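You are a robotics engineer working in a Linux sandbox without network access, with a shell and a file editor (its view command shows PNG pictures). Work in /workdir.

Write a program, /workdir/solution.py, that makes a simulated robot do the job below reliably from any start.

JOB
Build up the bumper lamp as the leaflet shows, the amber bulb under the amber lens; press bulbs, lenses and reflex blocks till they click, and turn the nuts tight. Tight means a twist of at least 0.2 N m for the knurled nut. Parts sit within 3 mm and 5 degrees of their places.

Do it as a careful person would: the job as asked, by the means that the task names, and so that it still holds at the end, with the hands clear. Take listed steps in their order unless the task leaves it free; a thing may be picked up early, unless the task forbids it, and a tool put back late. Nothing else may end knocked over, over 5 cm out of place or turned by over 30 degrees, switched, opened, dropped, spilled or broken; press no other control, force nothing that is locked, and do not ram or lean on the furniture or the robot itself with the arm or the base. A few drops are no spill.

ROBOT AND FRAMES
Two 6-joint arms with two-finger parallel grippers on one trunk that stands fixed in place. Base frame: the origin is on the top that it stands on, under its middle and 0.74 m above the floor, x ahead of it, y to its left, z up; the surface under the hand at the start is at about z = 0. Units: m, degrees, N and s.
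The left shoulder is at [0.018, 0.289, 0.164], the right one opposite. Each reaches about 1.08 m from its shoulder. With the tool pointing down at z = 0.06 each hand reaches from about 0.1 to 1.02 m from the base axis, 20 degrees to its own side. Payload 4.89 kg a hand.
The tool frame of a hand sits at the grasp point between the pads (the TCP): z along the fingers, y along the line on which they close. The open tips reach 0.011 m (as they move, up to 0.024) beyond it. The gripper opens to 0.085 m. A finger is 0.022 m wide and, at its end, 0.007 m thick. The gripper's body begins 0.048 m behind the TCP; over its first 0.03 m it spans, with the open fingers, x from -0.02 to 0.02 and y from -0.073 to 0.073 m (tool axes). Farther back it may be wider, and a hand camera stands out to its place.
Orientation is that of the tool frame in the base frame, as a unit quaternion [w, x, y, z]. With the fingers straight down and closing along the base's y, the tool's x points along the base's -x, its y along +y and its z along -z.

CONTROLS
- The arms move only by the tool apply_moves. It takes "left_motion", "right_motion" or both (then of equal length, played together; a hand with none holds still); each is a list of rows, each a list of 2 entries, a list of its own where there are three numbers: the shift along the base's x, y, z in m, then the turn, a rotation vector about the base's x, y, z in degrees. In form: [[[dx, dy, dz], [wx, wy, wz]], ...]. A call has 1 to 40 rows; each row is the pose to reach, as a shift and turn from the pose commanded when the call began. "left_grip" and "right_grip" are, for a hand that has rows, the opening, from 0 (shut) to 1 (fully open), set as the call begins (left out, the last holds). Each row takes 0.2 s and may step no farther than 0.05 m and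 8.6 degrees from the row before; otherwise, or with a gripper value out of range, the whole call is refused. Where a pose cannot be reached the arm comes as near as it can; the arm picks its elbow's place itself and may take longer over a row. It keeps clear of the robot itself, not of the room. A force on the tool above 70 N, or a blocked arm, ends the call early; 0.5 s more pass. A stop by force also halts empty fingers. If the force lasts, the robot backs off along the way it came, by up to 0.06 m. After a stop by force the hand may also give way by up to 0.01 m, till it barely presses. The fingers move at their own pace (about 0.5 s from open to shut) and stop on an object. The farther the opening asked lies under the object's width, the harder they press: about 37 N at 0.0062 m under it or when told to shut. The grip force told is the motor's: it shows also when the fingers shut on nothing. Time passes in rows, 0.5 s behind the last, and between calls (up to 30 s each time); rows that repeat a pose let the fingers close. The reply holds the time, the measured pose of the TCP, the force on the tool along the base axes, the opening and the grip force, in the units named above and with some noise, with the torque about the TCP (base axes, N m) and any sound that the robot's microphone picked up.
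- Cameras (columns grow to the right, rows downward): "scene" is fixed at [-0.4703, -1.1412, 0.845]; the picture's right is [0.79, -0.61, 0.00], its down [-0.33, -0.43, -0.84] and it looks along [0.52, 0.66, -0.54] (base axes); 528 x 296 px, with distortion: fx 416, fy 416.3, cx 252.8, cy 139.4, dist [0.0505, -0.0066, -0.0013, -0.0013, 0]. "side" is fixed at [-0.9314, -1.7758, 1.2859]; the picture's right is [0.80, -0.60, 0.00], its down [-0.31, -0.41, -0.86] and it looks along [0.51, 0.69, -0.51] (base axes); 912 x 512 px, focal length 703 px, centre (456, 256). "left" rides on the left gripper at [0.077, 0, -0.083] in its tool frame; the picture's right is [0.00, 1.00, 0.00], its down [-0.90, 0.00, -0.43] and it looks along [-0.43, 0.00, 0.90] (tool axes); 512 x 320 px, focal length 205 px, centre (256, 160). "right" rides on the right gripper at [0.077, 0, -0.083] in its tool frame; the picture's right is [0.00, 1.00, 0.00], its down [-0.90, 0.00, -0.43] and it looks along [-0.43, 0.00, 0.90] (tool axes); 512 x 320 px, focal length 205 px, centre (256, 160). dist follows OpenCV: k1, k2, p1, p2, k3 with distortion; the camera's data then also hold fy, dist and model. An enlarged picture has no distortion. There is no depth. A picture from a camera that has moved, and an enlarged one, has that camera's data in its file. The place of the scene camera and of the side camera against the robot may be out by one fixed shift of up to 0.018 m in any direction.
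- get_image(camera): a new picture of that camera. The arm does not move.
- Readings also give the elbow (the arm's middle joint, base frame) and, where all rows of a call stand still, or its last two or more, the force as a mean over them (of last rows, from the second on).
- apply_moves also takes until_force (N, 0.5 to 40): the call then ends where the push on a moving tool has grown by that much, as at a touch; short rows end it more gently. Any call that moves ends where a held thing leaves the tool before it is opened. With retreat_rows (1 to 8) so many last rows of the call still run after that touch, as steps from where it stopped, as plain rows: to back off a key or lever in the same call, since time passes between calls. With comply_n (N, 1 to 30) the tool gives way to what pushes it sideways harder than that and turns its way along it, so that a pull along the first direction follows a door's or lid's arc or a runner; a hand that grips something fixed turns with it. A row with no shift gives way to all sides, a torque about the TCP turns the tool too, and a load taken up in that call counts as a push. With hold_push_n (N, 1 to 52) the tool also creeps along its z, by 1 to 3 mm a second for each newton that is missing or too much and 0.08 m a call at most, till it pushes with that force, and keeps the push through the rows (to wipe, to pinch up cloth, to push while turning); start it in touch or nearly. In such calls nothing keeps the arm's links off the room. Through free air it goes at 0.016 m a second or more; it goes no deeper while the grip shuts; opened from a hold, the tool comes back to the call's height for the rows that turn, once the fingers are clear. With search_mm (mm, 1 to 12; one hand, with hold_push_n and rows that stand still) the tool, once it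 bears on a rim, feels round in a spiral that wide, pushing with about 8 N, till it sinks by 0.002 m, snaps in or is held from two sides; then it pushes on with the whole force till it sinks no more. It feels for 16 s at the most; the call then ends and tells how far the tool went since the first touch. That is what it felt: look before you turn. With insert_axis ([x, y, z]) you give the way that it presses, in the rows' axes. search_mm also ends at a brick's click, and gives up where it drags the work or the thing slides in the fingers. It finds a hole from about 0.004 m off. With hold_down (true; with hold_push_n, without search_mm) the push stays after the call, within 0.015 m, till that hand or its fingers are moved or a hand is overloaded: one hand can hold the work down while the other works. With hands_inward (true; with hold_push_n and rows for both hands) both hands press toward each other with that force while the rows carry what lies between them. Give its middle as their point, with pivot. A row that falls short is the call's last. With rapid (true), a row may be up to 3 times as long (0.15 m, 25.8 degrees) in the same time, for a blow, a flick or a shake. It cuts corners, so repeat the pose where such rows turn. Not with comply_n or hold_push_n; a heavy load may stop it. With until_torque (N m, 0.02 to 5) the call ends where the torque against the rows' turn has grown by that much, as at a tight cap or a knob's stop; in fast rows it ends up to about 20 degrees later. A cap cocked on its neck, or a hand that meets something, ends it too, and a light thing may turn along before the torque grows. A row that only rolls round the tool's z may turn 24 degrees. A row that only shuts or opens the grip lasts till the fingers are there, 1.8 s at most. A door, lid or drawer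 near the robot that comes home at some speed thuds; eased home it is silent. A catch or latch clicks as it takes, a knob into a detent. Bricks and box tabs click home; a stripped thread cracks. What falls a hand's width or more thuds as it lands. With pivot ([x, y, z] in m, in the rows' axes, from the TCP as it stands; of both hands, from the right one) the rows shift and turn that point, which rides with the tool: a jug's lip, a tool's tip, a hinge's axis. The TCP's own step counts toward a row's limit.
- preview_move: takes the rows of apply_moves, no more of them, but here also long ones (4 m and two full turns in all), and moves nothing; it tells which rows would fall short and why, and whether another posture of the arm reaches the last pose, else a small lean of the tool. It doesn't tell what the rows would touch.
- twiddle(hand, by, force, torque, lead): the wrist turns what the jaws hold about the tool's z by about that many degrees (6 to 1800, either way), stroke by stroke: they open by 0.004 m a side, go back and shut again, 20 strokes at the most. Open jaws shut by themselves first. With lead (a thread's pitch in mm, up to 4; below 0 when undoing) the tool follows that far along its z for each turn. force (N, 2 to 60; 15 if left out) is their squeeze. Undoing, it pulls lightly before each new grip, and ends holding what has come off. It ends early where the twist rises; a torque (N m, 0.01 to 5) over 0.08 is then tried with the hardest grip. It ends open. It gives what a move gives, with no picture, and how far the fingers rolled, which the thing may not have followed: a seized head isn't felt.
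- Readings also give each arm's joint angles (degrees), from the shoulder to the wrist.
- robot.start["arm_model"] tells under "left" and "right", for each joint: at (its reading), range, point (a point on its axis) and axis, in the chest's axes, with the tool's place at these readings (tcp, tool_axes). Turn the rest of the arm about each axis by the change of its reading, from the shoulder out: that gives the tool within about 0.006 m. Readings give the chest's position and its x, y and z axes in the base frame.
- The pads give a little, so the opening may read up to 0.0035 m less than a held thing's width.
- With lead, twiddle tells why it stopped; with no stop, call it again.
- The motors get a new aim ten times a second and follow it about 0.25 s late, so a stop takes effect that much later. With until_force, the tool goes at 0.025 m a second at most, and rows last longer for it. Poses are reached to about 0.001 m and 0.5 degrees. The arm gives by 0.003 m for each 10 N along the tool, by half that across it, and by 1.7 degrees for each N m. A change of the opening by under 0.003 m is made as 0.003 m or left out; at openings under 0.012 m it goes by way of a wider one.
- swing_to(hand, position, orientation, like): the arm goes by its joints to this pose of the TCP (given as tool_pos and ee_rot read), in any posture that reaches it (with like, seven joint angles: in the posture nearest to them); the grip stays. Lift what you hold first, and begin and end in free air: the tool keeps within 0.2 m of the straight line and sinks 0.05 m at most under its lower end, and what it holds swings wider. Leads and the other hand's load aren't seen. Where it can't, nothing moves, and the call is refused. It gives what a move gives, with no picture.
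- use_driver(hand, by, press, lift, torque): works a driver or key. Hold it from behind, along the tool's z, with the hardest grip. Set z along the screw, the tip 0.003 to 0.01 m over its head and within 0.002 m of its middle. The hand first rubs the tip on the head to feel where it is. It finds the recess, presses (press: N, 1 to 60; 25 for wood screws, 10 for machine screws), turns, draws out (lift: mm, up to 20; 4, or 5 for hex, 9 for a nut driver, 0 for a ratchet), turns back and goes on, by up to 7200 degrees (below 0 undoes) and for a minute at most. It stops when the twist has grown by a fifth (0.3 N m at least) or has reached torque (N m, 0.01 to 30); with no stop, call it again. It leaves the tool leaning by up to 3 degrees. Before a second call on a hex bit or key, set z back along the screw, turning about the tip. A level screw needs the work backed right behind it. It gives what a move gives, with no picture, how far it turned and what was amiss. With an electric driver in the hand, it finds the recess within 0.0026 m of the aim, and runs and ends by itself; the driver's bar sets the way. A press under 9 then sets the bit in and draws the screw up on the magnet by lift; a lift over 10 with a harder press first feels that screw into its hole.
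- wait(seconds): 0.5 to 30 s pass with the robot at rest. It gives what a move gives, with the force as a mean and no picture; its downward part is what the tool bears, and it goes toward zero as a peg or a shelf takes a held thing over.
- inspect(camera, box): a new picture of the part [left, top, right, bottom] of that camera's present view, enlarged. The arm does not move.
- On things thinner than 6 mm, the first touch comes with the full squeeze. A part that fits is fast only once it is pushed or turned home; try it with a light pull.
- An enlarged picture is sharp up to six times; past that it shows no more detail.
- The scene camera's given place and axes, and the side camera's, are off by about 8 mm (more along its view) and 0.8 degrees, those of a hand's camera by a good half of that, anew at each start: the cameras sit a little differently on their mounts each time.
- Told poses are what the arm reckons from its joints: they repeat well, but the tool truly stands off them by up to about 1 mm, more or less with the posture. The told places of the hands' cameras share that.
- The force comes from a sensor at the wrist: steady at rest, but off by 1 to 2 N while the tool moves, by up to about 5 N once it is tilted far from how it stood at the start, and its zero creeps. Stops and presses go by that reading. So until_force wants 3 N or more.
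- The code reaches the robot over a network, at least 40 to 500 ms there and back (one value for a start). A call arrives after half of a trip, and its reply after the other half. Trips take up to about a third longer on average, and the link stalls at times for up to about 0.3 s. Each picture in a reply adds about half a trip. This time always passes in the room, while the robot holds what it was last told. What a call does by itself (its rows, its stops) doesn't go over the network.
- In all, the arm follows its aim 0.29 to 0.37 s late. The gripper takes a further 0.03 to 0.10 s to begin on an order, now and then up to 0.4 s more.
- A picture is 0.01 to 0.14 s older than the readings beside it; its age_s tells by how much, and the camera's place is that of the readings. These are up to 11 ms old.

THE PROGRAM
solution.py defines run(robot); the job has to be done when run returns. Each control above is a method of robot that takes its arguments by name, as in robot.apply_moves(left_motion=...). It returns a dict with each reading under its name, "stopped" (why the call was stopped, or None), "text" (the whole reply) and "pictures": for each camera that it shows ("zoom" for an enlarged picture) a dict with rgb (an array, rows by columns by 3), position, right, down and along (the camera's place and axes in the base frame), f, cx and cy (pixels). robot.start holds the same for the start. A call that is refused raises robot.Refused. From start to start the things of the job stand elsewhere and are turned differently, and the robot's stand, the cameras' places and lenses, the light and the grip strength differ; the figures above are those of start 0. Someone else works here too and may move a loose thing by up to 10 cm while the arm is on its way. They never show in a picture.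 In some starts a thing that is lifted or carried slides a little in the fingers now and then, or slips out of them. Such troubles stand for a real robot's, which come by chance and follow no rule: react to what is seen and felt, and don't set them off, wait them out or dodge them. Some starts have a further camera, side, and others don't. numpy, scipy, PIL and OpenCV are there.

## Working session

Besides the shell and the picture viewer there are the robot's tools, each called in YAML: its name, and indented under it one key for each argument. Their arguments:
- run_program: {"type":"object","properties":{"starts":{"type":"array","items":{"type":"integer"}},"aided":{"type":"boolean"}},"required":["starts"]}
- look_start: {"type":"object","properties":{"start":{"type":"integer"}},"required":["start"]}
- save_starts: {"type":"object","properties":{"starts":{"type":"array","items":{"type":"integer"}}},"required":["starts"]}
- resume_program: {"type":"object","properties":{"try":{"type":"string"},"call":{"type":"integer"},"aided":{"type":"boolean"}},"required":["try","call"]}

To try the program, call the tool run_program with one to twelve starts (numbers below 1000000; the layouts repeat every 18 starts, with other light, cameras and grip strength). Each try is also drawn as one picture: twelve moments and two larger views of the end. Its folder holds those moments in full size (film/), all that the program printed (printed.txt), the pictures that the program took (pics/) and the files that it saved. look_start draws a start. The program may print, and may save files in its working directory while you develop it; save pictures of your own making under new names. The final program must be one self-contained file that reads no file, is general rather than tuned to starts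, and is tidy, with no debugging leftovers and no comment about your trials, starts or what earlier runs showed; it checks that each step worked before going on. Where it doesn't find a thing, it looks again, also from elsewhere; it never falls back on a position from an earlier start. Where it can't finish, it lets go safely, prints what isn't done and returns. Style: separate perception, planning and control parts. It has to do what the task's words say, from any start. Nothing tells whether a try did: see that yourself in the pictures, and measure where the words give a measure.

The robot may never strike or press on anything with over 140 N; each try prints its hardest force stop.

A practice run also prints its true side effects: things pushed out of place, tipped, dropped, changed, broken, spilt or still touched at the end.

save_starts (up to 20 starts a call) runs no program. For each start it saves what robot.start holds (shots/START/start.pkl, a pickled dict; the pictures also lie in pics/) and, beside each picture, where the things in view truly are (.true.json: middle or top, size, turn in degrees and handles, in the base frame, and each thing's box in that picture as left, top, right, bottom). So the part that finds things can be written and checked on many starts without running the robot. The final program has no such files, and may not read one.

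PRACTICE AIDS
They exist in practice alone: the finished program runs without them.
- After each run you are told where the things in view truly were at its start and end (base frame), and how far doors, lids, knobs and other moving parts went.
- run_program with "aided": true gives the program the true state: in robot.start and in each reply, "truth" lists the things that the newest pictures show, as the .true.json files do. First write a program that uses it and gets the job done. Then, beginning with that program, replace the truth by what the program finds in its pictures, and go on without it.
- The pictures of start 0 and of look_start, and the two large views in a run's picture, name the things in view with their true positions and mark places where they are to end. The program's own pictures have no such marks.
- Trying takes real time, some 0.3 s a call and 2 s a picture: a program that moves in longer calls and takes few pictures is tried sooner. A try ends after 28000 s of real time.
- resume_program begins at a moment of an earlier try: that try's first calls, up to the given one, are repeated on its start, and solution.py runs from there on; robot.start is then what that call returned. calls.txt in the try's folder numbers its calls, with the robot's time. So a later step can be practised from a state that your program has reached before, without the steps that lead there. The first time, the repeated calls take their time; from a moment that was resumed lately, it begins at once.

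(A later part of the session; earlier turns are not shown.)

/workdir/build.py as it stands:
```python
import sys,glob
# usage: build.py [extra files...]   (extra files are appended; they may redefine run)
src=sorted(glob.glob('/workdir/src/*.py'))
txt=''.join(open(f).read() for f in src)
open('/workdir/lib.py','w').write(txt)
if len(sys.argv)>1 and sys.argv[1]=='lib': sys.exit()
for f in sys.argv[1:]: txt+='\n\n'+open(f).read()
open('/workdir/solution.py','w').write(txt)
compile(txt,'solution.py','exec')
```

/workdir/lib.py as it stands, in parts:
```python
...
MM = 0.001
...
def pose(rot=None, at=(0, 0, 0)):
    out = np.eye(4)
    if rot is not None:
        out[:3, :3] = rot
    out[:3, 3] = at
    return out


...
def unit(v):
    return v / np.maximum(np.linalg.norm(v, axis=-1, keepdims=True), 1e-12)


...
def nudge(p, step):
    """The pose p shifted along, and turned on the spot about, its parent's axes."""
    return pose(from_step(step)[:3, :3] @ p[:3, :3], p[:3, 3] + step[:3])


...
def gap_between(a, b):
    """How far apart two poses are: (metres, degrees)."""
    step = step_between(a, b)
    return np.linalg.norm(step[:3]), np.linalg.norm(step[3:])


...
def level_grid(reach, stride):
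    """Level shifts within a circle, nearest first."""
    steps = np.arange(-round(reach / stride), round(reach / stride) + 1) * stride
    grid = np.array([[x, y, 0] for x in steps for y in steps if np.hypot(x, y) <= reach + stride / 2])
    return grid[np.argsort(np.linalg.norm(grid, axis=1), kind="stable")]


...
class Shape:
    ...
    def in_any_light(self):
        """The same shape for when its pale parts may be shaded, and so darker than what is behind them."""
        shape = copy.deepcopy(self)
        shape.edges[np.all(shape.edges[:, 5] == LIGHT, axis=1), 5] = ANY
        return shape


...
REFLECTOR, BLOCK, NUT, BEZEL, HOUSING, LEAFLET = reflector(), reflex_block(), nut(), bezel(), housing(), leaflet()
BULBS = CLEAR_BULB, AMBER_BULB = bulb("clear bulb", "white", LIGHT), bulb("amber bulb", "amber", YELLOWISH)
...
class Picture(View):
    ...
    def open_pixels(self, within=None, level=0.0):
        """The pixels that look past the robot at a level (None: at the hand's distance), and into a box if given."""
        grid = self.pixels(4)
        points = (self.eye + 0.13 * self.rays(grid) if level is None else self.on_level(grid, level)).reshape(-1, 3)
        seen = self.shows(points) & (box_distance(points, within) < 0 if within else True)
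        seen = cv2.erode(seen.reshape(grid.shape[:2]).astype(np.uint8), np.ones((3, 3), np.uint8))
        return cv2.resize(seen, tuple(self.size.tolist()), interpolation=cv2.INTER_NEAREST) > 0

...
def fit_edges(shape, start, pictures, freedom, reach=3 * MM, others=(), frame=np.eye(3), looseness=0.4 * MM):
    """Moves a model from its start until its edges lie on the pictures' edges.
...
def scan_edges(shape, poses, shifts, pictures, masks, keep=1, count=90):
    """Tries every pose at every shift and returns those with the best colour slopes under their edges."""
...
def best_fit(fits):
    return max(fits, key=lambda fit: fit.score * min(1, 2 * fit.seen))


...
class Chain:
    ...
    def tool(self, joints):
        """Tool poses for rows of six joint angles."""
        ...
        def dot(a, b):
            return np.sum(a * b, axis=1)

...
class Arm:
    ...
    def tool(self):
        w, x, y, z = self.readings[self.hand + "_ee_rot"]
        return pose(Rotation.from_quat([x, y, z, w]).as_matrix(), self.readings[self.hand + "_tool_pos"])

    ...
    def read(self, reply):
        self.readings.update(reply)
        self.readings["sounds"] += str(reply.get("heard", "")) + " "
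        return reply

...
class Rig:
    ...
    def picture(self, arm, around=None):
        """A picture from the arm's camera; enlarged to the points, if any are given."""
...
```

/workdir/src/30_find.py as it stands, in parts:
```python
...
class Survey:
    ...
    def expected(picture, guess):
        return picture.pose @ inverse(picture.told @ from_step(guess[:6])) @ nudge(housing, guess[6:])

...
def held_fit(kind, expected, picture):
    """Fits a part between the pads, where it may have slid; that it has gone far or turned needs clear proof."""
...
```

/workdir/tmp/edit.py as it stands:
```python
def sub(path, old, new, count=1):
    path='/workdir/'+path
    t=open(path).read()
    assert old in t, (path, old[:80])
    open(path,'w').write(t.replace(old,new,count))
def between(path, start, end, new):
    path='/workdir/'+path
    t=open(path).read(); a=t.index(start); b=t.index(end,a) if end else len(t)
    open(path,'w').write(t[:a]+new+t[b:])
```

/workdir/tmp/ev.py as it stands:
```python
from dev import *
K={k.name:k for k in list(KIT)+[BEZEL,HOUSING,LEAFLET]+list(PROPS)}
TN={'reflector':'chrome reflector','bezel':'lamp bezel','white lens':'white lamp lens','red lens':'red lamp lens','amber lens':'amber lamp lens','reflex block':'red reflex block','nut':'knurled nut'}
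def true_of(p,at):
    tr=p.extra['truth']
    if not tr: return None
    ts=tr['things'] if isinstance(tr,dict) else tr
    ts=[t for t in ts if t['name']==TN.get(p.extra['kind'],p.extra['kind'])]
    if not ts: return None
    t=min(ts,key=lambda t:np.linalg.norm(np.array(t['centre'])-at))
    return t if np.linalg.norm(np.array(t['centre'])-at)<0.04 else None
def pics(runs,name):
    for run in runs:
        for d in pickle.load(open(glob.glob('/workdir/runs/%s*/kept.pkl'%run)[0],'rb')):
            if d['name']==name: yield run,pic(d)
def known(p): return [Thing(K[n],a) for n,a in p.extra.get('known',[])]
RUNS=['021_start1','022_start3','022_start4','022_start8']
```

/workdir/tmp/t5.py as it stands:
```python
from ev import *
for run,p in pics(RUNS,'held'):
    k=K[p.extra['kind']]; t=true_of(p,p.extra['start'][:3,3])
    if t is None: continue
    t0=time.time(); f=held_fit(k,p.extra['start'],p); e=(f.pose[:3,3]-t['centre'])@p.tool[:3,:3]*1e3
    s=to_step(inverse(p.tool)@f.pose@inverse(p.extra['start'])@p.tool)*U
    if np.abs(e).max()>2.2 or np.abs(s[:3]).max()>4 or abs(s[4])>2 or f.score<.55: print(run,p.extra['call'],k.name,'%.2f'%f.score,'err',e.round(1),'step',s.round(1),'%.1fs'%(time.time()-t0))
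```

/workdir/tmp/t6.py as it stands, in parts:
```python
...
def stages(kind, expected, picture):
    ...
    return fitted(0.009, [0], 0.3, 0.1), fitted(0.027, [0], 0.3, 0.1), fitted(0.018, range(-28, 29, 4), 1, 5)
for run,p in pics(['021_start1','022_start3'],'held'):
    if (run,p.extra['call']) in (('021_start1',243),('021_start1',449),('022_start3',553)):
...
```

View /workdir/tmp/a.png

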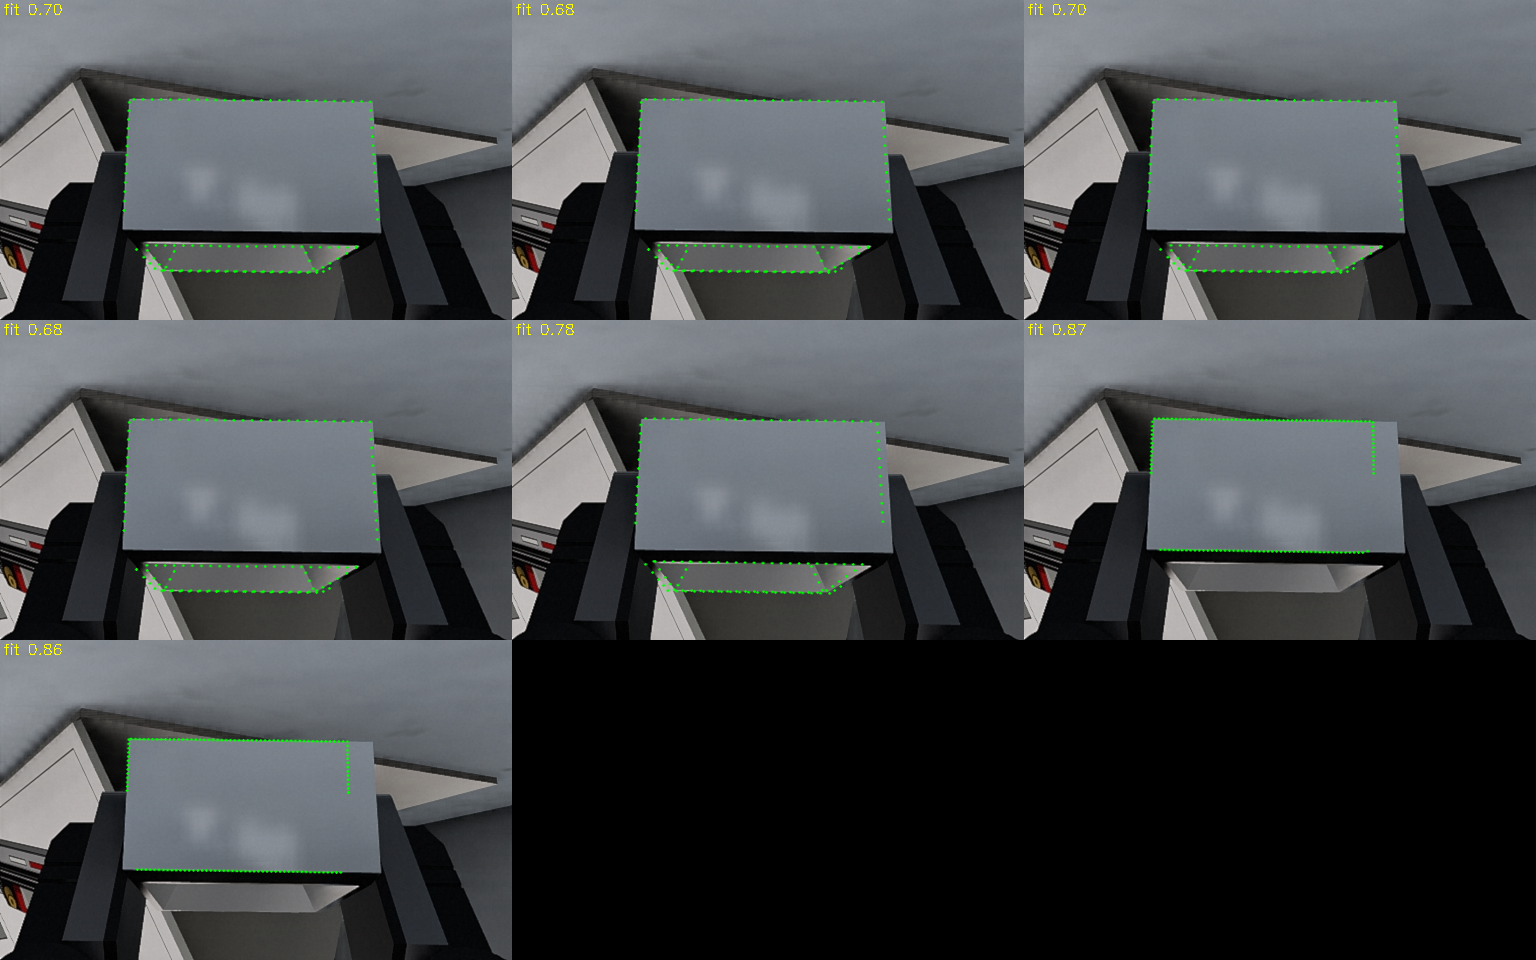

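```bash
cd /workdir/tmp; python3 - <<'E'
import re
t=open('t6.py').read()
t=t[:t.index("for run,p in pics(")]
t+='''
for run,p in pics(RUNS,'held'):
    k=K[p.extra['kind']]; t=true_of(p,p.extra['start'][:3,3])
    if t is None: continue
    fs=[best_fit(s) for s in stages(k,p.extra['start'],p)]
    d=(t['centre']-p.extra['start'][:3,3])@p.tool[:3,:3]*1e3
    if max(f.score for f in fs)>fs[0].score+.05 or np.abs(d).max()>3:
        print(run,p.extra['call'],k.name,'true',d.round(1),'g',-p.tool[2,:3],' | '.join('%.2f %s'%(f.score,((f.pose[:3,3]-t['centre'])@p.tool[:3,:3]*1e3).round(0)) for f in fs))
'''
open('t7.py','w').write(t)
E
python3 t7.py
```

```text
021_start1 230 reflector true [-0.9  0.1  2.9] g [ 0.64 -0.    0.77] 0.54 [-0. -1. -2.] | 0.54 [-0. -1. -2.] | 0.62 [-0. -1. -2.]
021_start1 243 reflector true [-0.2  0.1 -1. ] g [0.71 0.   0.71] 0.70 [-1.  1.  1.] | 0.70 [-1.  1.  1.] | 0.87 [-3. -0. 14.]
021_start1 303 clear bulb true [-0.8 -1.1  3.5] g [ 0.77 -0.01  0.64] 0.40 [ 1.  0. -3.] | 0.40 [ 1.  0. -3.] | 0.53 [ 1. -0. -3.]
021_start1 309 clear bulb true [-1.1 -1.2  3.4] g [ 0.76 -0.01  0.64] 0.39 [ 0.  0. -1.] | 0.39 [ 0.  0. -1.] | 0.49 [ 1. -0. -2.]
021_start1 316 clear bulb true [ 0.1  0.6 -1.1] g [ 0.47 -0.06  0.88] 0.52 [-0. -0. -1.] | 0.52 [-0. -0. -1.] | 0.69 [-0. -0. -0.]
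021_start1 323 clear bulb true [ 0.7 -0.2 -1.2] g [ 0.73 -0.02  0.68] 0.60 [-2. -1.  1.] | 0.60 [-2. -1.  1.] | 0.69 [-2. -1.  1.]
021_start1 449 amber bulb true [0.  0.3 0.3] g [ 0.39 -0.    0.92] 0.41 [ 0. -0. -0.] | 0.41 [ 0. -0. -0.] | 0.54 [-4. -0.  5.]
021_start1 609 red lens true [-0.1  0.3  1.2] g [ 0.76 -0.    0.64] 0.75 [-1.  1. -1.] | 0.75 [-1.  1. -1.] | 0.86 [-1.  0.  0.]
021_start1 672 red lens true [-0.2 -0.4  0.7] g [-0.  0.  1.] 0.76 [-0.  0. -1.] | 0.76 [-0.  0. -1.] | 0.81 [ 0.  0. -1.]
021_start1 696 amber lens true [ 0.5 -0.1  1.5] g [ 0.64 -0.    0.76] 0.74 [-0.  1. -1.] | 0.74 [-0.  1. -1.] | 0.91 [-0.  1. -0.]
021_start1 797 reflex block true [ 5.6  3.7 -2.4] g [ 0. -0.  1.] 0.91 [-7. -4.  3.] | 0.91 [-7. -4.  3.] | 0.91 [-6. -3.  3.]
021_start1 902 reflex block true [1.3 0.1 0.1] g [-0.82  0.    0.57] 0.89 [ 1. -1. -1.] | 0.89 [ 1. -1. -1.] | 0.95 [-2.  0.  9.]
021_start1 940 bezel true [-1.3 -0.2  0.7] g [ 0.   -0.01  1.  ] 0.66 [ 2.  0. -0.] | 0.66 [ 2.  0. -0.] | 0.76 [ 2.  0. -3.]
022_start3 152 clear bulb true [0.3 0.4 3.1] g [ 0.64 -0.    0.77] 0.70 [-1. -0.  0.] | 0.70 [-1. -0.  0.] | 0.74 [-0.  0. -0.]
022_start3 293 white lens true [-2.1 -1.7  2.1] g [-0. -0.  1.] 0.50 [-1.  1.  1.] | 0.50 [-1.  1.  1.] | 0.55 [ 1.  0. -1.]
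022_start3 309 white lens true [-0.2 -0.   0.9] g [ 0. -0.  1.] 0.81 [ 1.  1. -2.] | 0.81 [ 1.  1. -2.] | 0.87 [ 1.  1. -2.]
022_start3 332 white lens true [-0.2 -0.3  2. ] g [ 0.01 -0.03  1.  ] 0.77 [ 1.  1. -1.] | 0.77 [ 1.  1. -1.] | 0.83 [ 0.  1. -1.]
022_start3 342 white lens true [-1.7 -1.6  2.9] g [0. 0. 1.] 0.41 [-1.  1. -1.] | 0.41 [-1.  1. -1.] | 0.49 [-1.  0. -1.]
022_start3 365 white lens true [-1.  -0.9  2.3] g [ 0. -0.  1.] 0.80 [ 1.  1. -1.] | 0.80 [ 1.  1. -1.] | 0.85 [ 1.  1. -1.]
022_start3 439 amber lens true [-13.1  -0.6  13. ] g [ 0.71 -0.    0.71] 0.29 [ 7.  1. -6.] | 0.68 [-1.  1.  0.] | 0.74 [-0.  0.  1.]
022_start3 459 amber lens true [0.6 0.1 2. ] g [0. 0. 1.] 0.73 [-0. -1. -0.] | 0.73 [-0. -1. -0.] | 0.87 [-0. -1.  0.]
022_start4 120 reflector true [-1.9  1.2  4.8] g [-0. -0.  1.] 0.72 [-1. -2.  0.] | 0.72 [-1. -2.  0.] | 0.83 [ 0. -2. -1.]
022_start4 313 white lens true [-0.3 -0.3  0.1] g [-0.82  0.    0.57] 0.66 [ 1. -0. -0.] | 0.66 [ 1. -0. -0.] | 0.85 [ 0. -0.  0.]
022_start4 329 white lens true [-1.1  0.8  7.1] g [-0. -0.  1.] 0.94 [ 0. -2. -1.] | 0.94 [ 0. -2. -1.] | 0.61 [-0. -1. -4.]
022_start4 376 red lens true [0.4 0.1 6. ] g [0. 0. 1.] 0.94 [-1.  0.  1.] | 0.94 [-1.  0.  1.] | 0.93 [-1.  0.  1.]
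022_start4 402 amber lens true [-1.  -0.4  0.7] g [ 0.71 -0.    0.7 ] 0.81 [ 0.  1. -1.] | 0.81 [ 0.  1. -1.] | 0.87 [1. 1. 2.]
022_start4 418 amber lens true [0.8 0.5 0.9] g [-0.   -0.01  1.  ] 0.76 [-1. -1.  0.] | 0.76 [-1. -1.  0.] | 0.84 [-1. -1.  0.]
022_start4 501 bezel true [ 0.6 -1.1  3.8] g [0. 0. 1.] 0.57 [-4.  1. -3.] | 0.57 [-4.  1. -3.] | 0.83 [1. 1. 0.]
022_start8 121 reflector true [-0.4 -0.   0.4] g [0.64 0.   0.77] 0.53 [-2.  1.  1.] | 0.53 [-2.  1.  1.] | 0.60 [-5.  0.  9.]
022_start8 136 reflector true [-0.6 -0.2 -0.7] g [0.64 0.   0.77] 0.70 [-0. -1. -1.] | 0.70 [-0. -1. -1.] | 0.76 [ 2. -1.  2.]
022_start8 174 reflector true [0.1 0.  0.3] g [0.64 0.   0.77] 0.80 [-2. -0.  1.] | 0.80 [-2. -0.  1.] | 0.86 [-6. -0. 17.]
022_start8 202 clear bulb true [-1.2  0.1  0. ] g [0.65 0.   0.76] 0.87 [-0. -0. -1.] | 0.87 [-0. -0. -1.] | 0.95 [ 1. -0. -2.]
022_start8 330 red lens true [-0.6  0.2  1.8] g [ 0.71 -0.    0.71] 0.76 [ 1. -1. -0.] | 0.76 [ 1. -1. -0.] | 0.83 [ 1. -1.  2.]
022_start8 366 amber lens true [ 0.8 -0.7  1.6] g [0.7  0.   0.71] 0.73 [-2.  0.  1.] | 0.73 [-2.  0.  1.] | 0.83 [-1.  0.  2.]
022_start8 383 amber lens true [-1.2  1.2  1.8] g [-0.01 -0.01  1.  ] 0.73 [ 0. -1. -1.] | 0.73 [ 0. -1. -1.] | 0.84 [ 1. -1. -1.]
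022_start8 387 amber lens true [0.2 0.9 1.4] g [ 0.01 -0.    1.  ] 0.74 [ 0. -1. -1.] | 0.74 [ 0. -1. -1.] | 0.85 [ 0. -1. -1.]
022_start8 391 amber lens true [-0.5  1.2  1.8] g [-0.01 -0.01  1.  ] 0.75 [ 0. -1. -1.] | 0.75 [ 0. -1. -1.] | 0.85 [ 0. -1. -1.]
```

```bash
cd /workdir/tmp; python3 - <<'E'
from edit import *
between('src/30_find.py','def held_fit','def face_points','''def held_fit(kind, expected, picture):
    """Fits a part between the pads. It may have slid or turned there, but the farther, the clearer the proof asked."""
    shape, axes, mask, roll = kind.shape.in_any_light(), picture.tool[:3, :3], picture.open_pixels(level=None), 0.0
    if kind in BULBS and abs(axes[:, 1] @ expected[:3, 2]) < 0.5:
        across = unit(np.cross(axes[:, 1], expected[:3, 2]))
        axes, roll = np.c_[across, axes[:, 1], np.cross(across, axes[:, 1])], 4.0
    level = kind is BEZEL  # it is always carried level, and so slides only downwards

    def rated_fits(reach, angles, give, turning, doubt):
        grid = level_grid(reach, 0.0015)[:, [0, 2, 1]]
        shifts = (grid[grid[:, 0] == 0] if level else grid) @ axes.T
        poses = [nudge(expected, np.r_[0, 0, 0, angle * axes[:, 1]]) for angle in angles]
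        starts = scan_edges(shape, poses, shifts[shifts @ picture.tool[:3, 2] > -0.006], [picture], [mask], keep=2)
        freedom = [0.0007 if level else 0.003, 0.0007, 0.003, give, turning, give + roll]
        fits = [fit_edges(shape, at, [picture], freedom, 2 * MM, frame=axes) for at in [expected] + starts]
        return [(fit.score - np.dot(gap_between(expected, fit.pose), [10, 0.004]) - doubt, fit) for fit in fits]

    rated = (rated_fits(0.009, [0], 0.3, 0.1, 0) + rated_fits(0.027, [0], 0.3, 0.1, 0)
             + rated_fits(0.018, range(-28, 29, 4), 1, 5, 0.1))
    return max(rated, key=lambda pair: pair[0])[1]


''')
E
cd ..; python3 build.py lib; cd tmp; python3 t5.py
```

```text
021_start1 230 reflector 0.54 err [-0.  -0.8 -2. ] step [-1.  -0.8  0.8 -0.1  0.   0.1] 0.4s
021_start1 303 clear bulb 0.53 err [ 1.2 -0.3 -3.4] step [-0.9 -2.1  0.4 -1.6  2.7 -0.6] 0.3s
021_start1 309 clear bulb 0.39 err [ 0.1  0.3 -1.3] step [-1.  -1.1  2.1 -0.5  0.  -0.4] 0.3s
021_start1 316 clear bulb 0.52 err [-0.2 -0.4 -1.1] step [-0.1  0.8 -2.2  1.5  0.   3. ] 0.3s
021_start1 449 amber bulb 0.53 err [-0.7  0.1  0.6] step [-1.3  0.1  0.8 -0.9  1.8  1. ] 0.4s
021_start1 545 white lens 0.91 err [-2.7 -0.6  0.9] step [-1.4 -0.6  0.2  0.   0.   0. ] 0.4s
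021_start1 797 reflex block 0.91 err [-6.4 -3.5  3.2] step [-0.8  0.3  0.8  0.2 -0.  -0.3] 0.3s
022_start3 293 white lens 0.49 err [ 1.5  0.6 -1. ] step [-0.5 -1.1  1.1  0.1  0.  -0. ] 0.4s
022_start3 342 white lens 0.41 err [-1.   0.6 -0.5] step [-2.6 -1.   2.4 -0.   0.   0.1] 0.3s
022_start3 439 amber lens 0.68 err [-0.8  0.6  0.3] step [-13.9  -0.   13.3  -0.   -0.    0.1] 0.4s
022_start4 135 reflector 0.77 err [-0.2 -2.8 -0.9] step [ 0.5 -1.4  1.4  0.2 -0.  -0.2] 0.4s
022_start4 329 white lens 0.94 err [ 0.5 -1.6 -0.7] step [-0.6 -0.9  6.4  0.  -0.  -0.3] 0.5s
022_start4 376 red lens 0.94 err [-1.4  0.4  0.8] step [-1.   0.5  6.8 -0.2 -0.   0.2] 0.5s
022_start4 501 bezel 0.76 err [-0.6  1.3  0.1] step [-0.7 -0.1  2.4 -0.3  2.3 -0.4] 0.4s
022_start8 121 reflector 0.53 err [-1.7  0.8  1.5] step [-2.1  0.8  1.9  0.   0.  -0. ] 0.4s
022_start8 160 reflector 0.41 err [-1.3  0.   4.5] step [-2.   0.   4.8 -0.2  0.   0.2] 0.4s
```

```bash
cd /workdir; python3 build.py exp/common.py; cp -r src src_023
```

```text
(no output)
```

run_program:
  starts: [26,20,23,24,25,32]
  aided: true

```text
start 26: the program ran to its end; ended at 1589 s after 519 calls; force stops 0; side effects: none; picture: runs/023_start26/film.png
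truly, at the start (base frame, m): chrome reflector middle [0.081, 0.181, 0.01], turned -131.0 degrees; chrome reflector middle [0.436, 0.284, 0.01], turned -176.0 degrees; chrome reflector middle [0.327, 0.155, 0.01], turned 70.0 degrees; lamp bezel middle [0.31, -0.072, 0.018], turned -91.0 degrees; amber bulb middle [0.108, 0.292, 0.01], turned 91.0 degrees; clear bulb middle [0.094, -0.02, 0.01], turned -2.0 degrees; clear bulb middle [0.163, 0.344, 0.01], turned -140.0 degrees; amber lamp lens middle [0.285, -0.406, 0.022], turned -69.0 degrees; red lamp lens middle [0.242, -0.546, 0.022], turned 13.0 degrees; white lamp lens middle [0.323, -0.296, 0.022], turned 167.0 degrees; red reflex block middle [0.154, -0.358, 0.013], turned -89.0 degrees; red reflex block middle [0.186, -0.42, 0.013], turned 114.0 degrees; knurled nut middle [0.021, -0.273, 0.008], turned 71.0 degrees; knurled nut middle [0.11, -0.57, 0.008], turned -156.0 degrees; leaflet middle [0.486, -0.053, 0.133], turned -88.0 degrees; bezel rest middle [0.31, -0.072, 0.006], turned -91.0 degrees
truly, at the end (base frame, m): chrome reflector middle [0.2, -0.101, 0.034], turned -90.0 degrees; chrome reflector middle [0.2, -0.165, 0.034], turned 90.0 degrees; lamp bezel middle [0.199, -0.1, 0.036], turned -90.0 degrees; clear bulb middle [0.2, -0.1, 0.049], turned -91.0 degrees; clear bulb middle [0.2, -0.164, 0.049], turned 89.0 degrees; amber lamp lens middle [0.2, -0.036, 0.051], turned -90.0 degrees; red lamp lens middle [0.2, -0.1, 0.051], turned -90.0 degrees; white lamp lens middle [0.2, -0.164, 0.051], turned 90.0 degrees; red reflex block middle [0.2, 0.009, 0.037], turned -90.0 degrees; red reflex block middle [0.2, -0.209, 0.037], turned 90.0 degrees; knurled nut middle [0.2, -0.25, 0.049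], turned 2.0 degrees; knurled nut middle [0.2, 0.05, 0.049], turned 128.0 degrees
The lamp is built up.

start 20: the program ran to its end; ended at 1549 s after 505 calls; force stops 0; side effects: none; picture: runs/023_start20/film.png
truly, at the start (base frame, m): chrome reflector middle [0.216, 0.586, 0.01], turned 56.0 degrees; chrome reflector middle [0.1, 0.716, 0.01], turned -55.0 degrees; chrome reflector middle [0.401, 0.621, 0.01], turned 117.0 degrees; lamp bezel middle [0.399, 0.208, 0.018], turned -104.0 degrees; amber bulb middle [0.424, 0.416, 0.01], turned -15.0 degrees; clear bulb middle [0.143, 0.582, 0.01], turned -48.0 degrees; clear bulb middle [0.396, 0.728, 0.01], turned -17.0 degrees; amber lamp lens middle [0.202, -0.169, 0.022], turned -170.0 degrees; red lamp lens middle [0.412, -0.138, 0.022], turned -84.0 degrees; white lamp lens middle [0.143, 0.234, 0.022], turned -124.0 degrees; red reflex block middle [0.262, -0.08, 0.013], turned 123.0 degrees; red reflex block middle [0.097, 0.05, 0.013], turned 65.0 degrees; knurled nut middle [0.32, -0.051, 0.008], turned 78.0 degrees; knurled nut middle [0.256, -0.297, 0.008], turned -154.0 degrees; bezel rest middle [0.399, 0.208, 0.006], turned -104.0 degrees; leaflet middle [0.598, 0.298, 0.133], turned -91.0 degrees
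truly, at the end (base frame, m): chrome reflector middle [0.25, 0.314, 0.034], turned 90.0 degrees; chrome reflector middle [0.25, 0.25, 0.034], turned -90.0 degrees; chrome reflector middle [0.25, 0.186, 0.034], turned 90.0 degrees; lamp bezel middle [0.25, 0.251, 0.036], turned 90.0 degrees; amber bulb middle [0.25, 0.314, 0.049], turned -91.0 degrees; clear bulb middle [0.25, 0.25, 0.049], turned -90.0 degrees; clear bulb middle [0.25, 0.186, 0.049], turned -90.0 degrees; amber lamp lens middle [0.25, 0.314, 0.051], turned 90.0 degrees; red lamp lens middle [0.25, 0.25, 0.051], turned 90.0 degrees; white lamp lens middle [0.25, 0.186, 0.051], turned -90.0 degrees; red reflex block middle [0.25, 0.141, 0.037], turned -90.0 degrees; red reflex block middle [0.25, 0.359, 0.037], turned 90.0 degrees; knurled nut middle [0.25, 0.1, 0.05], turned 77.0 degrees; knurled nut middle [0.25, 0.4, 0.049], turned 132.0 degrees
The lamp is built up.

start 23: the program ran to its end; ended at 1443 s after 508 calls; force stops 0; side effects: none; picture: runs/023_start23/film.png
truly, at the start (base frame, m): chrome reflector middle [0.099, -0.044, 0.01], turned -68.0 degrees; chrome reflector middle [0.435, 0.284, 0.01], turned 27.0 degrees; chrome reflector middle [0.387, 0.148, 0.01], turned -85.0 degrees; lamp bezel middle [0.384, -0.127, 0.017], turned 103.0 degrees; amber bulb middle [0.408, 0.357, 0.01], turned -99.0 degrees; clear bulb middle [0.125, 0.222, 0.01], turned 129.0 degrees; clear bulb middle [0.231, 0.283, 0.01], turned 149.0 degrees; amber lamp lens middle [0.227, -0.411, 0.022], turned 38.0 degrees; red lamp lens middle [0.39, -0.458, 0.022], turned -174.0 degrees; white lamp lens middle [0.292, -0.599, 0.022], turned 81.0 degrees; red reflex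 block middle [0.2, -0.561, 0.013], turned -38.0 degrees; red reflex block middle [0.345, -0.332, 0.013], turned 98.0 degrees; knurled nut middle [0.127, -0.154, 0.008], turned 175.0 degrees; knurled nut middle [0.261, -0.516, 0.008], turned -171.0 degrees; leaflet middle [0.614, -0.022, 0.133], turned -89.0 degrees; bezel rest middle [0.364, -0.1, 0.006], turned -90.0 degrees
truly, at the end (base frame, m): chrome reflector middle [0.251, -0.037, 0.034], turned -90.0 degrees; chrome reflector middle [0.25, -0.1, 0.034], turned 90.0 degrees; chrome reflector middle [0.251, -0.165, 0.034], turned -90.0 degrees; lamp bezel middle [0.25, -0.101, 0.036], turned -90.0 degrees; amber bulb middle [0.25, -0.036, 0.049], turned 90.0 degrees; clear bulb middle [0.25, -0.164, 0.049], turned 89.0 degrees; clear bulb middle [0.25, -0.1, 0.049], turned 91.0 degrees; amber lamp lens middle [0.25, -0.036, 0.051], turned 90.0 degrees; red lamp lens middle [0.25, -0.1, 0.051], turned 90.0 degrees; white lamp lens middle [0.25, -0.164, 0.051], turned 90.0 degrees; red reflex block middle [0.25, 0.009, 0.037], turned 90.0 degrees; red reflex block middle [0.25, -0.209, 0.037], turned 90.0 degrees; knurled nut middle [0.25, -0.25, 0.049], turned -49.0 degrees; knurled nut middle [0.25, 0.05, 0.049], turned 135.0 degrees
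While fitting the white lens: the white lens is not where it was.
While fitting the nut: the right arm was stopped: stopped in row 2 (right hand): the held thing left the tool; the commanded pose is now the measured one.
While fitting the nut: the nut slipped out of the fingers.
While fitting the nut: the right arm was stopped: stopped in row 1 (right hand): the held thing left the tool; the commanded pose is now the measured one.
While fitting the nut: the nut slipped out of the fingers.
The lamp is built up.

start 24: the program ran to its end; ended at 2563 s after 802 calls; force stops 0; side effects: none; picture: runs/023_start24/film.png
truly, at the start (base frame, m): chrome reflector middle [0.154, 0.624, 0.01], turned 19.0 degrees; chrome reflector middle [0.152, 0.524, 0.01], turned 163.0 degrees; chrome reflector middle [0.274, 0.641, 0.01], turned -60.0 degrees; lamp bezel middle [0.373, 0.102, 0.018], turned -80.0 degrees; amber bulb middle [0.209, 0.367, 0.01], turned 80.0 degrees; clear bulb middle [0.37, 0.325, 0.01], turned -134.0 degrees; clear bulb middle [0.435, 0.314, 0.01], turned 127.0 degrees; amber lamp lens middle [0.318, -0.338, 0.022], turned 68.0 degrees; red lamp lens middle [0.051, -0.126, 0.022], turned -114.0 degrees; white lamp lens middle [0.371, -0.124, 0.022], turned 177.0 degrees; red reflex block middle [0.107, 0.011, 0.013], turned 103.0 degrees; red reflex block middle [0.145, -0.135, 0.013], turned 155.0 degrees; knurled nut middle [0.469, -0.226, 0.008], turned 81.0 degrees; knurled nut middle [0.283, -0.217, 0.008], turned 19.0 degrees; leaflet middle [0.591, 0.047, 0.133], turned -91.0 degrees; spray can middle [0.665, 0.71, 0.1], turned -96.0 degrees
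truly, at the end (base frame, m): chrome reflector middle [0.25, 0.15, 0.034], turned 90.0 degrees; chrome reflector middle [0.25, 0.214, 0.034], turned 90.0 degrees; chrome reflector middle [0.25, 0.086, 0.034], turned 90.0 degrees; lamp bezel middle [0.25, 0.149, 0.036], turned -90.0 degrees; amber bulb middle [0.25, 0.214, 0.049], turned -90.0 degrees; clear bulb middle [0.25, 0.086, 0.049], turned -90.0 degrees; clear bulb middle [0.25, 0.15, 0.049], turned 91.0 degrees; amber lamp lens middle [0.25, 0.214, 0.051], turned 90.0 degrees; red lamp lens middle [0.25, 0.15, 0.051], turned 90.0 degrees; white lamp lens middle [0.25, 0.086, 0.051], turned 90.0 degrees; red reflex block middle [0.25, 0.041, 0.037], turned 91.0 degrees; red reflex block middle [0.25, 0.259, 0.037], turned -91.0 degrees; knurled nut middle [0.25, 0.3, 0.049], turned -47.0 degrees; knurled nut middle [0.25, 0.0, 0.05], turned -164.0 degrees
While fitting the clear bulb: the clear bulb was not gripped as planned.
While fitting the amber bulb: the amber bulb would not go into its seat.
While fitting the amber bulb: the amber bulb is not where it was.
While fitting the amber bulb: the amber bulb does not stand in its seat.
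While fitting the amber bulb: the amber bulb could not be reached: the fingers met something.
While fitting the amber bulb: the amber bulb lies where no grasp was found for it.
While fitting the amber bulb: the amber bulb lies where no grasp was found for it.
While fitting the amber bulb: the amber bulb lies where no grasp was found for it.
While fitting the amber bulb: the amber bulb could not be reached: the fingers met something.
While fitting the amber bulb: the amber bulb lies where no grasp was found for it.
While fitting the reflex block: the right arm was stopped: stopped in row 4 (right hand): the held thing left the tool; the commanded pose is now the measured one.
While fitting the reflex block: the reflex block slipped out of the fingers.
The lamp is built up.

start 25: the program ran to its end; ended at 1390 s after 460 calls; force stops 0; side effects: none; picture: runs/023_start25/film.png
truly, at the start (base frame, m): chrome reflector middle [0.32, 0.318, 0.01], turned -122.0 degrees; chrome reflector middle [0.042, 0.234, 0.01], turned -33.0 degrees; chrome reflector middle [0.139, 0.239, 0.01], turned 89.0 degrees; lamp bezel middle [0.417, -0.09, 0.015], turned 92.0 degrees; amber bulb middle [0.328, 0.114, 0.01], turned 34.0 degrees; clear bulb middle [0.242, 0.208, 0.01], turned -111.0 degrees; clear bulb middle [0.383, 0.23, 0.012], turned 139.0 degrees; amber lamp lens middle [0.231, -0.498, 0.022], turned 9.0 degrees; red lamp lens middle [0.372, -0.313, 0.022], turned 97.0 degrees; white lamp lens middle [0.021, -0.267, 0.022], turned 8.0 degrees; red reflex block middle [0.263, -0.317, 0.013], turned -108.0 degrees; red reflex block middle [0.317, -0.585, 0.013], turned -170.0 degrees; knurled nut middle [0.444, -0.491, 0.008], turned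 -43.0 degrees; knurled nut middle [0.264, -0.39, 0.008], turned -52.0 degrees; leaflet middle [0.575, -0.047, 0.133], turned -93.0 degrees; bulb stand middle [0.418, 0.206, 0.008], turned -95.0 degrees
truly, at the end (base frame, m): chrome reflector middle [0.25, 0.014, 0.034], turned 90.0 degrees; chrome reflector middle [0.25, -0.051, 0.034], turned -90.0 degrees; lamp bezel middle [0.25, -0.051, 0.036], turned -90.0 degrees; amber bulb middle [0.25, 0.014, 0.049], turned -91.0 degrees; clear bulb middle [0.25, -0.114, 0.049], turned -91.0 degrees; clear bulb middle [0.25, -0.05, 0.049], turned 90.0 degrees; amber lamp lens middle [0.25, 0.014, 0.051], turned 90.0 degrees; red lamp lens middle [0.25, -0.05, 0.051], turned 90.0 degrees; white lamp lens middle [0.25, -0.114, 0.051], turned -90.0 degrees; red reflex block middle [0.25, -0.159, 0.037], turned 90.0 degrees; red reflex block middle [0.25, 0.059, 0.037], turned 90.0 degrees; knurled nut middle [0.25, 0.1, 0.049], turned 92.0 degrees; knurled nut middle [0.25, -0.2, 0.05], turned 122.0 degrees
While fitting the nut: the left arm was stopped: stopped in row 2 (left hand): the held thing left the tool; the commanded pose is now the measured one.
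While fitting the nut: the nut slipped out of the fingers.
The lamp is built up.

start 32: the program ran to its end; ended at 2131 s after 718 calls; force stops 0; side effects: none; picture: runs/023_start32/film.png
truly, at the start (base frame, m): chrome reflector middle [0.22, 0.29, 0.01], turned -57.0 degrees; chrome reflector middle [0.251, 0.411, 0.01], turned 56.0 degrees; chrome reflector middle [0.387, 0.335, 0.01], turned 151.0 degrees; lamp bezel middle [0.323, -0.108, 0.017], turned 94.0 degrees; amber bulb middle [0.346, 0.248, 0.01], turned 114.0 degrees; clear bulb middle [0.113, 0.147, 0.01], turned 168.0 degrees; clear bulb middle [0.399, 0.129, 0.01], turned -114.0 degrees; amber lamp lens middle [0.162, -0.534, 0.022], turned 150.0 degrees; red lamp lens middle [0.31, -0.332, 0.022], turned -60.0 degrees; white lamp lens middle [0.293, -0.497, 0.022], turned -92.0 degrees; red reflex block middle [0.226, -0.344, 0.013], turned -63.0 degrees; red reflex block middle [0.033, -0.299, 0.013], turned -111.0 degrees; knurled nut middle [0.291, -0.407, 0.008], turned -52.0 degrees; knurled nut middle [0.43, -0.47, 0.008], turned -45.0 degrees; leaflet middle [0.548, -0.076, 0.133], turned -88.0 degrees; bezel rest middle [0.37, -0.05, 0.006], turned -90.0 degrees
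truly, at the end (base frame, m): chrome reflector middle [0.25, -0.115, 0.034], turned 90.0 degrees; chrome reflector middle [0.25, 0.014, 0.034], turned 90.0 degrees; chrome reflector middle [0.25, -0.05, 0.034], turned 91.0 degrees; lamp bezel middle [0.25, -0.051, 0.036], turned 90.0 degrees; amber bulb middle [0.25, 0.014, 0.049], turned -92.0 degrees; clear bulb middle [0.25, -0.05, 0.049], turned 90.0 degrees; clear bulb middle [0.25, -0.114, 0.049], turned 90.0 degrees; amber lamp lens middle [0.25, 0.014, 0.051], turned 90.0 degrees; red lamp lens middle [0.25, -0.05, 0.051], turned -89.0 degrees; white lamp lens middle [0.25, -0.114, 0.051], turned -90.0 degrees; red reflex block middle [0.25, -0.159, 0.037], turned 90.0 degrees; red reflex block middle [0.25, 0.059, 0.037], turned 90.0 degrees; knurled nut middle [0.25, -0.2, 0.05], turned 95.0 degrees; knurled nut middle [0.25, 0.1, 0.049], turned -173.0 degrees
While fitting the amber bulb: the amber bulb does not stand in its seat.
While fitting the amber bulb: the amber bulb does not stand in its seat.
While fitting the amber bulb: the amber bulb does not stand in its seat.
While fitting the amber bulb: the amber bulb does not stand in its seat.
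The lamp is built up.
```

```bash
cd /workdir; awk '/===== amber bulb/,/===== white lens/' runs/023_start32/log.txt | grep -v " down False| shut |STATE" -E | cut -c1-190 | head -120
```

```text
 493 #195 ===== amber bulb 64
 493 #195 leg amber bulb (right True 5.01 0.006 [-12.7 9.5 23.8 44.6 134.0 -16.2] [250.4 14.6 52.3 -0.0 -0.1 90.1])
 498 #198 refit amber bulb 0.7818 0.9167 [-1.3 0.2 -0.0 -116.8 -53.6 0.3]
 515 #205 in hand 0.5814 0.5417 [-0.0 -0.4 -1.4 -0.8 0.0 -0.9]
 520 #208 pushed [0.2 0.2 7.1 -0.4 -0.4 0.3] [-0.8 -0.6 -1.2]
 522 #209 pushed [0.2 0.1 7.2 -0.2 -0.3 0.3] [-0.6 -0.5 -0.4]
 524 #211 in hand 0.6006 0.55 [-0.2 -0.7 -0.1 -0.8 -0.0 -1.1]
 529 #214 pushed [0.1 0.5 7.6 0.1 -0.2 0.2] [-1 -0.8 0]
 530 #215 pushed [0.0 0.6 7.6 0.1 -0.2 0.2] [-0.4 -0.8 -0.7]
 553 #216 searched [-2.0 7.0 5.0 -2.8 -1.5 0.6]
 555 #218 in hand 0.4786 0.5833 [-3.1 0.4 -0.1 1.0 -0.0 1.1]
 560 #221 pushed [0.4 0.5 5.0 0.0 -0.1 -0.5] [-0.9 -1.2 -0.6]
 562 #222 pushed [0.2 0.3 5.0 -0.1 -0.3 0.2] [-0.2 -0.7 -0.5]
 584 #223 searched [0.7 6.2 3.2 -2.4 0.0 -0.6]
 590 #227 seated 0.135 0.6417 [-1.2 -0.1 -0.9 -0.9 -1.8 -0.0]
 590 #227 TROUBLE the amber bulb does not stand in its seat
 593 #231 spot [0.32 0.004 0.012] None
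 606 #238 changes ([0.252 0.032 0.05684] [0.256 0.304 0.012])
 607 #239 spot [0.252 0.032 0.05684] None
 608 #241 spot [0.252 0.032 0.05684] None
 611 #243 spot [0.252 0.032 0.05684] None
 637 #243 fallen (amber bulb 0.5917 0.8208 [251.3 25.1 45.8 -43.7 39.1 75.4])
 637 #243 ADD amber bulb [251.3 25.1 45.8 -43.7 39.1 75.4] [-0.8029 -0.1017 0.5874] (amber bulb [1.326 1.054 -1.155] 93 58)
 637 #243 leg amber bulb (left True 2.706 0.006 [-14.6 -1.9 25.0 -9.1 144.8 2.9] [250.4 14.6 50.8 0.1 -0.0 -89.9])
 653 #245 refit amber bulb 0.7825 0.8208 [0.0 0.3 -1.4 0.3 -4.1 -3.4]
 665 #252 in hand 0.4478 0.5708 [1.4 -1.7 -0.1 -4.3 -0.0 -6.2]
 669 #255 pushed [0.1 -0.1 8.9 -0.1 0.1 -0.0] [-1.1 0.6 1.9]
 671 #256 pushed [0.1 0.1 8.9 -0.1 0.1 -0.0] [-0.5 -0.4 2]
 673 #258 in hand 0.4314 0.575 [1.1 0.2 -0.2 -0.9 -0.0 -1.4]
 677 #261 pushed [0.0 0.4 8.9 -0.5 -0.4 0.1] [-0.8 0.7 2.1]
 679 #262 pushed [0.1 0.4 9.0 -0.2 -0.3 -0.1] [-1.1 -0.4 2.3]
 698 #263 searched [0.8 -4.8 4.9 -0.3 0.6 -2.4]
 700 #265 in hand 0.3652 0.5542 [0.3 0.8 -2.1 0.6 0.0 0.7]
 705 #268 pushed [0.2 -0.9 6.2 -0.1 0.0 -0.0] [-0.9 -0.4 1.6]
 707 #269 pushed [0.0 -0.8 6.3 -0.0 -0.3 -0.2] [-1.2 -0.4 2.8]
 719 #270 searched [-3.4 -1.1 5.3 -0.4 -1.1 -0.2]
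 721 #272 in hand 0.341 0.5625 [-0.1 0.3 -2.4 -0.2 0.0 -0.2]
 726 #275 pushed [-0.7 -0.4 5.2 0.0 0.0 -0.2] [-1 0.1 2.8]
 728 #276 pushed [-0.6 -0.1 5.4 -0.0 -0.1 -0.1] [-1 -0.7 2.6]
 743 #277 searched [0.6 -2.9 3.5 -1.1 1.4 -0.3]
 747 #281 seated 0.09495 0.6292 [1.0 0.3 -0.7 -0.4 1.1 0.1]
 747 #281 TROUBLE the amber bulb does not stand in its seat
 760 #290 changes ([0.252 8.882e-16 0.05684] [0.26 0.304 0.012])
 762 #292 spot [0.252 8.882e-16 0.05684] None
 764 #294 spot [0.252 8.882e-16 0.05684] None
 768 #297 spot [0.252 8.882e-16 0.05684] None
 801 #297 fallen (amber bulb 0.4794 0.8236 [249.8 3.8 46.6 37.5 -45.2 89.6])
 811 #299 spot [0.26 0.304 0.012] None
 813 #301 spot [0.26 0.304 0.012] None
 815 #303 spot [0.26 0.304 0.012] None
 837 #303 fallen (amber bulb 0 0.7944 [270.6 321.7 12.2 -0.5 -107.3 2.8])
 848 #306 spot [0.2504 0.01457 0.05684] None
 850 #308 spot [0.2504 0.01457 0.05684] None
 854 #311 spot [0.2504 0.01457 0.05684] None
 879 #311 fallen (amber bulb 0.5093 0.8208 [249.0 3.6 47.0 43.2 -26.7 57.9])
 879 #311 ADD amber bulb [249.0 3.6 47.0 43.2 -26.7 57.9] [0.6648 0.3449 0.6626] (amber bulb [0.005507 -0.3585 -0.04481] -85 58)
 879 #311 leg amber bulb (left True 1.884 0.006 [13.1 6.8 25.0 159.6 38.9 -50.3] [250.4 14.6 50.8 -0.0 -0.1 90.1])
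 897 #315 refit amber bulb 0.7063 0.8458 [0.4 0.1 -1.4 1.8 -5.2 4.8]
 903 #321 in hand 0.4879 0.5792 [0.9 0.7 -2.3 0.1 -0.0 0.1]
 906 #324 pushed [-0.0 0.2 8.2 -0.3 -0.3 0.1] [-0.2 -0.1 2.1]
 908 #325 pushed [-0.2 0.1 8.1 0.2 0.1 -0.0] [-1.3 1.3 3]
 909 #327 in hand 0.3593 0.5833 [-0.4 0.5 0.3 0.1 0.0 0.2]
 913 #330 pushed [0.2 0.7 8.1 -0.4 -0.1 -0.0] [-0.6 0.3 1.6]
 914 #331 pushed [-0.1 0.5 8.0 -0.2 -0.3 -0.1] [-0.7 0.1 2]
 929 #332 searched [0.9 -1.0 4.0 -2.9 -0.1 -3.4]
 933 #336 seated 0.01083 0.6333 [0.0 0.1 0.0 0.1 0.1 -0.0]
 933 #336 TROUBLE the amber bulb does not stand in its seat
 936 #340 spot [0.328 -0.004 0.012] None
 947 #347 changes ([0.252 8.882e-16 0.05684] [0.252 0.308 0.012])
 949 #349 spot [0.252 8.882e-16 0.05684] None
 952 #351 spot [0.252 8.882e-16 0.05684] None
 956 #354 spot [0.252 8.882e-16 0.05684] None
 984 #354 fallen (amber bulb 0.5387 0.8014 [250.7 3.7 46.5 37.2 -37.9 80.9])
 984 #354 ADD amber bulb [250.7 3.7 46.5 37.2 -37.9 80.9] [0.748 0.0149 0.6636] (amber bulb [0.7068 -0.3143 -0.5042] -85 58)
 985 #354 leg amber bulb (left True 1.926 0.006 [14.8 0.3 25.0 171.3 1.7 -54.0] [250.4 14.6 50.8 -0.0 -0.1 90.1])
1004 #358 refit amber bulb 0.832 0.8375 [-0.4 -0.1 -1.5 5.0 9.2 -5.2]
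1011 #364 in hand 0.5145 0.5833 [0.8 -0.6 -1.7 -2.7 0.0 -3.2]
1014 #367 pushed [-0.1 -0.0 8.0 -0.5 -0.5 -0.2] [0.3 0.7 3]
1016 #368 pushed [0.1 -0.3 8.0 -0.1 -0.3 -0.4] [-0.8 -0.2 3]
1017 #370 in hand 0.6105 0.5708 [0.4 -1.8 0.2 -3.0 -0.8 -5.8]
1020 #373 pushed [-0.5 0.2 7.5 0.2 0.3 -0.0] [-1.2 0.2 2.4]
1021 #374 pushed [-0.3 0.1 7.4 0.2 0.5 -0.3] [-1.3 0.5 2.3]
1031 #375 searched [-2.9 -2.0 4.7 -0.9 -0.9 -2.7]
1032 #377 in hand 0.5031 0.5542 [0.2 -0.4 -2.9 -1.6 0.0 -1.9]
1035 #380 pushed [0.3 -0.7 9.5 0.1 0.2 0.2] [-1 0.9 1.9]
1036 #381 pushed [0.2 -0.5 9.4 -0.2 0.1 0.1] [-0.8 0.8 2.2]
1046 #382 searched [0.5 -1.6 4.8 -1.1 1.6 -4.2]
1048 #384 in hand 0.4245 0.6042 [-0.3 -1.4 -2.9 -0.2 0.0 -0.4]
1051 #387 pushed [0.0 0.4 7.9 0.3 0.2 0.1] [-1.4 2.6 4.2]
1053 #388 pushed [-0.1 -0.2 7.7 0.2 0.2 0.1] [-1.2 1.2 2.4]
1064 #389 searched [-2.6 -6.3 1.9 -1.1 -0.9 -3.2]
1068 #393 seated 0.02075 0.6333 [0.1 -0.2 0.0 0.2 0.1 -0.0]
1068 #393 TROUBLE the amber bulb does not stand in its seat
1071 #397 spot [0.32 0.004 0.012] None
1082 #404 changes ([0.252 8.882e-16 0.05684] [0.256 0.308 0.012])
1084 #406 spot [0.252 8.882e-16 0.05684] None
1087 #408 spot [0.252 8.882e-16 0.05684] None
1091 #411 spot [0.252 8.882e-16 0.05684] None
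1114 #411 fallen (amber bulb 0.5535 0.8042 [252.0 3.6 46.3 38.7 -37.5 82.4])
1114 #411 ADD amber bulb [252.0 3.6 46.3 38.7 -37.5 82.4] [0.7536 0.02346 0.6569] (amber bulb [0.9968 -0.3572 -0.7066] -96 58)
1114 #411 leg amber bulb (left True 2.041 0.006 [14.8 0.5 25.0 171.1 2.7 -54.0] [250.4 14.6 50.8 -0.0 -0.1 90.1])
1133 #415 refit amber bulb 0.8598 0.825 [-0.6 -0.0 -1.5 3.8 5.2 -2.2]
1141 #421 in hand 0.67 0.5833 [0.4 0.2 -2.7 -1.0 0.0 -1.5]
1146 #424 pushed [0.8 -0.7 0.2 -0.2 -0.1 -0.2] [-1.3 0.1 8]
1151 #428 seated 0.8703 0.6292 [1.1 1.4 -2.4 0.3 0.6 0.9]
1154 #430 touch [0.3 -0.5 0.5 -0.0 0.1 0.4]
1157 #431 press 25 [0.8 -0.8 -0.6 0.3 -0.2 -0.1] 0
1158 #432 ===== white lens -64
```

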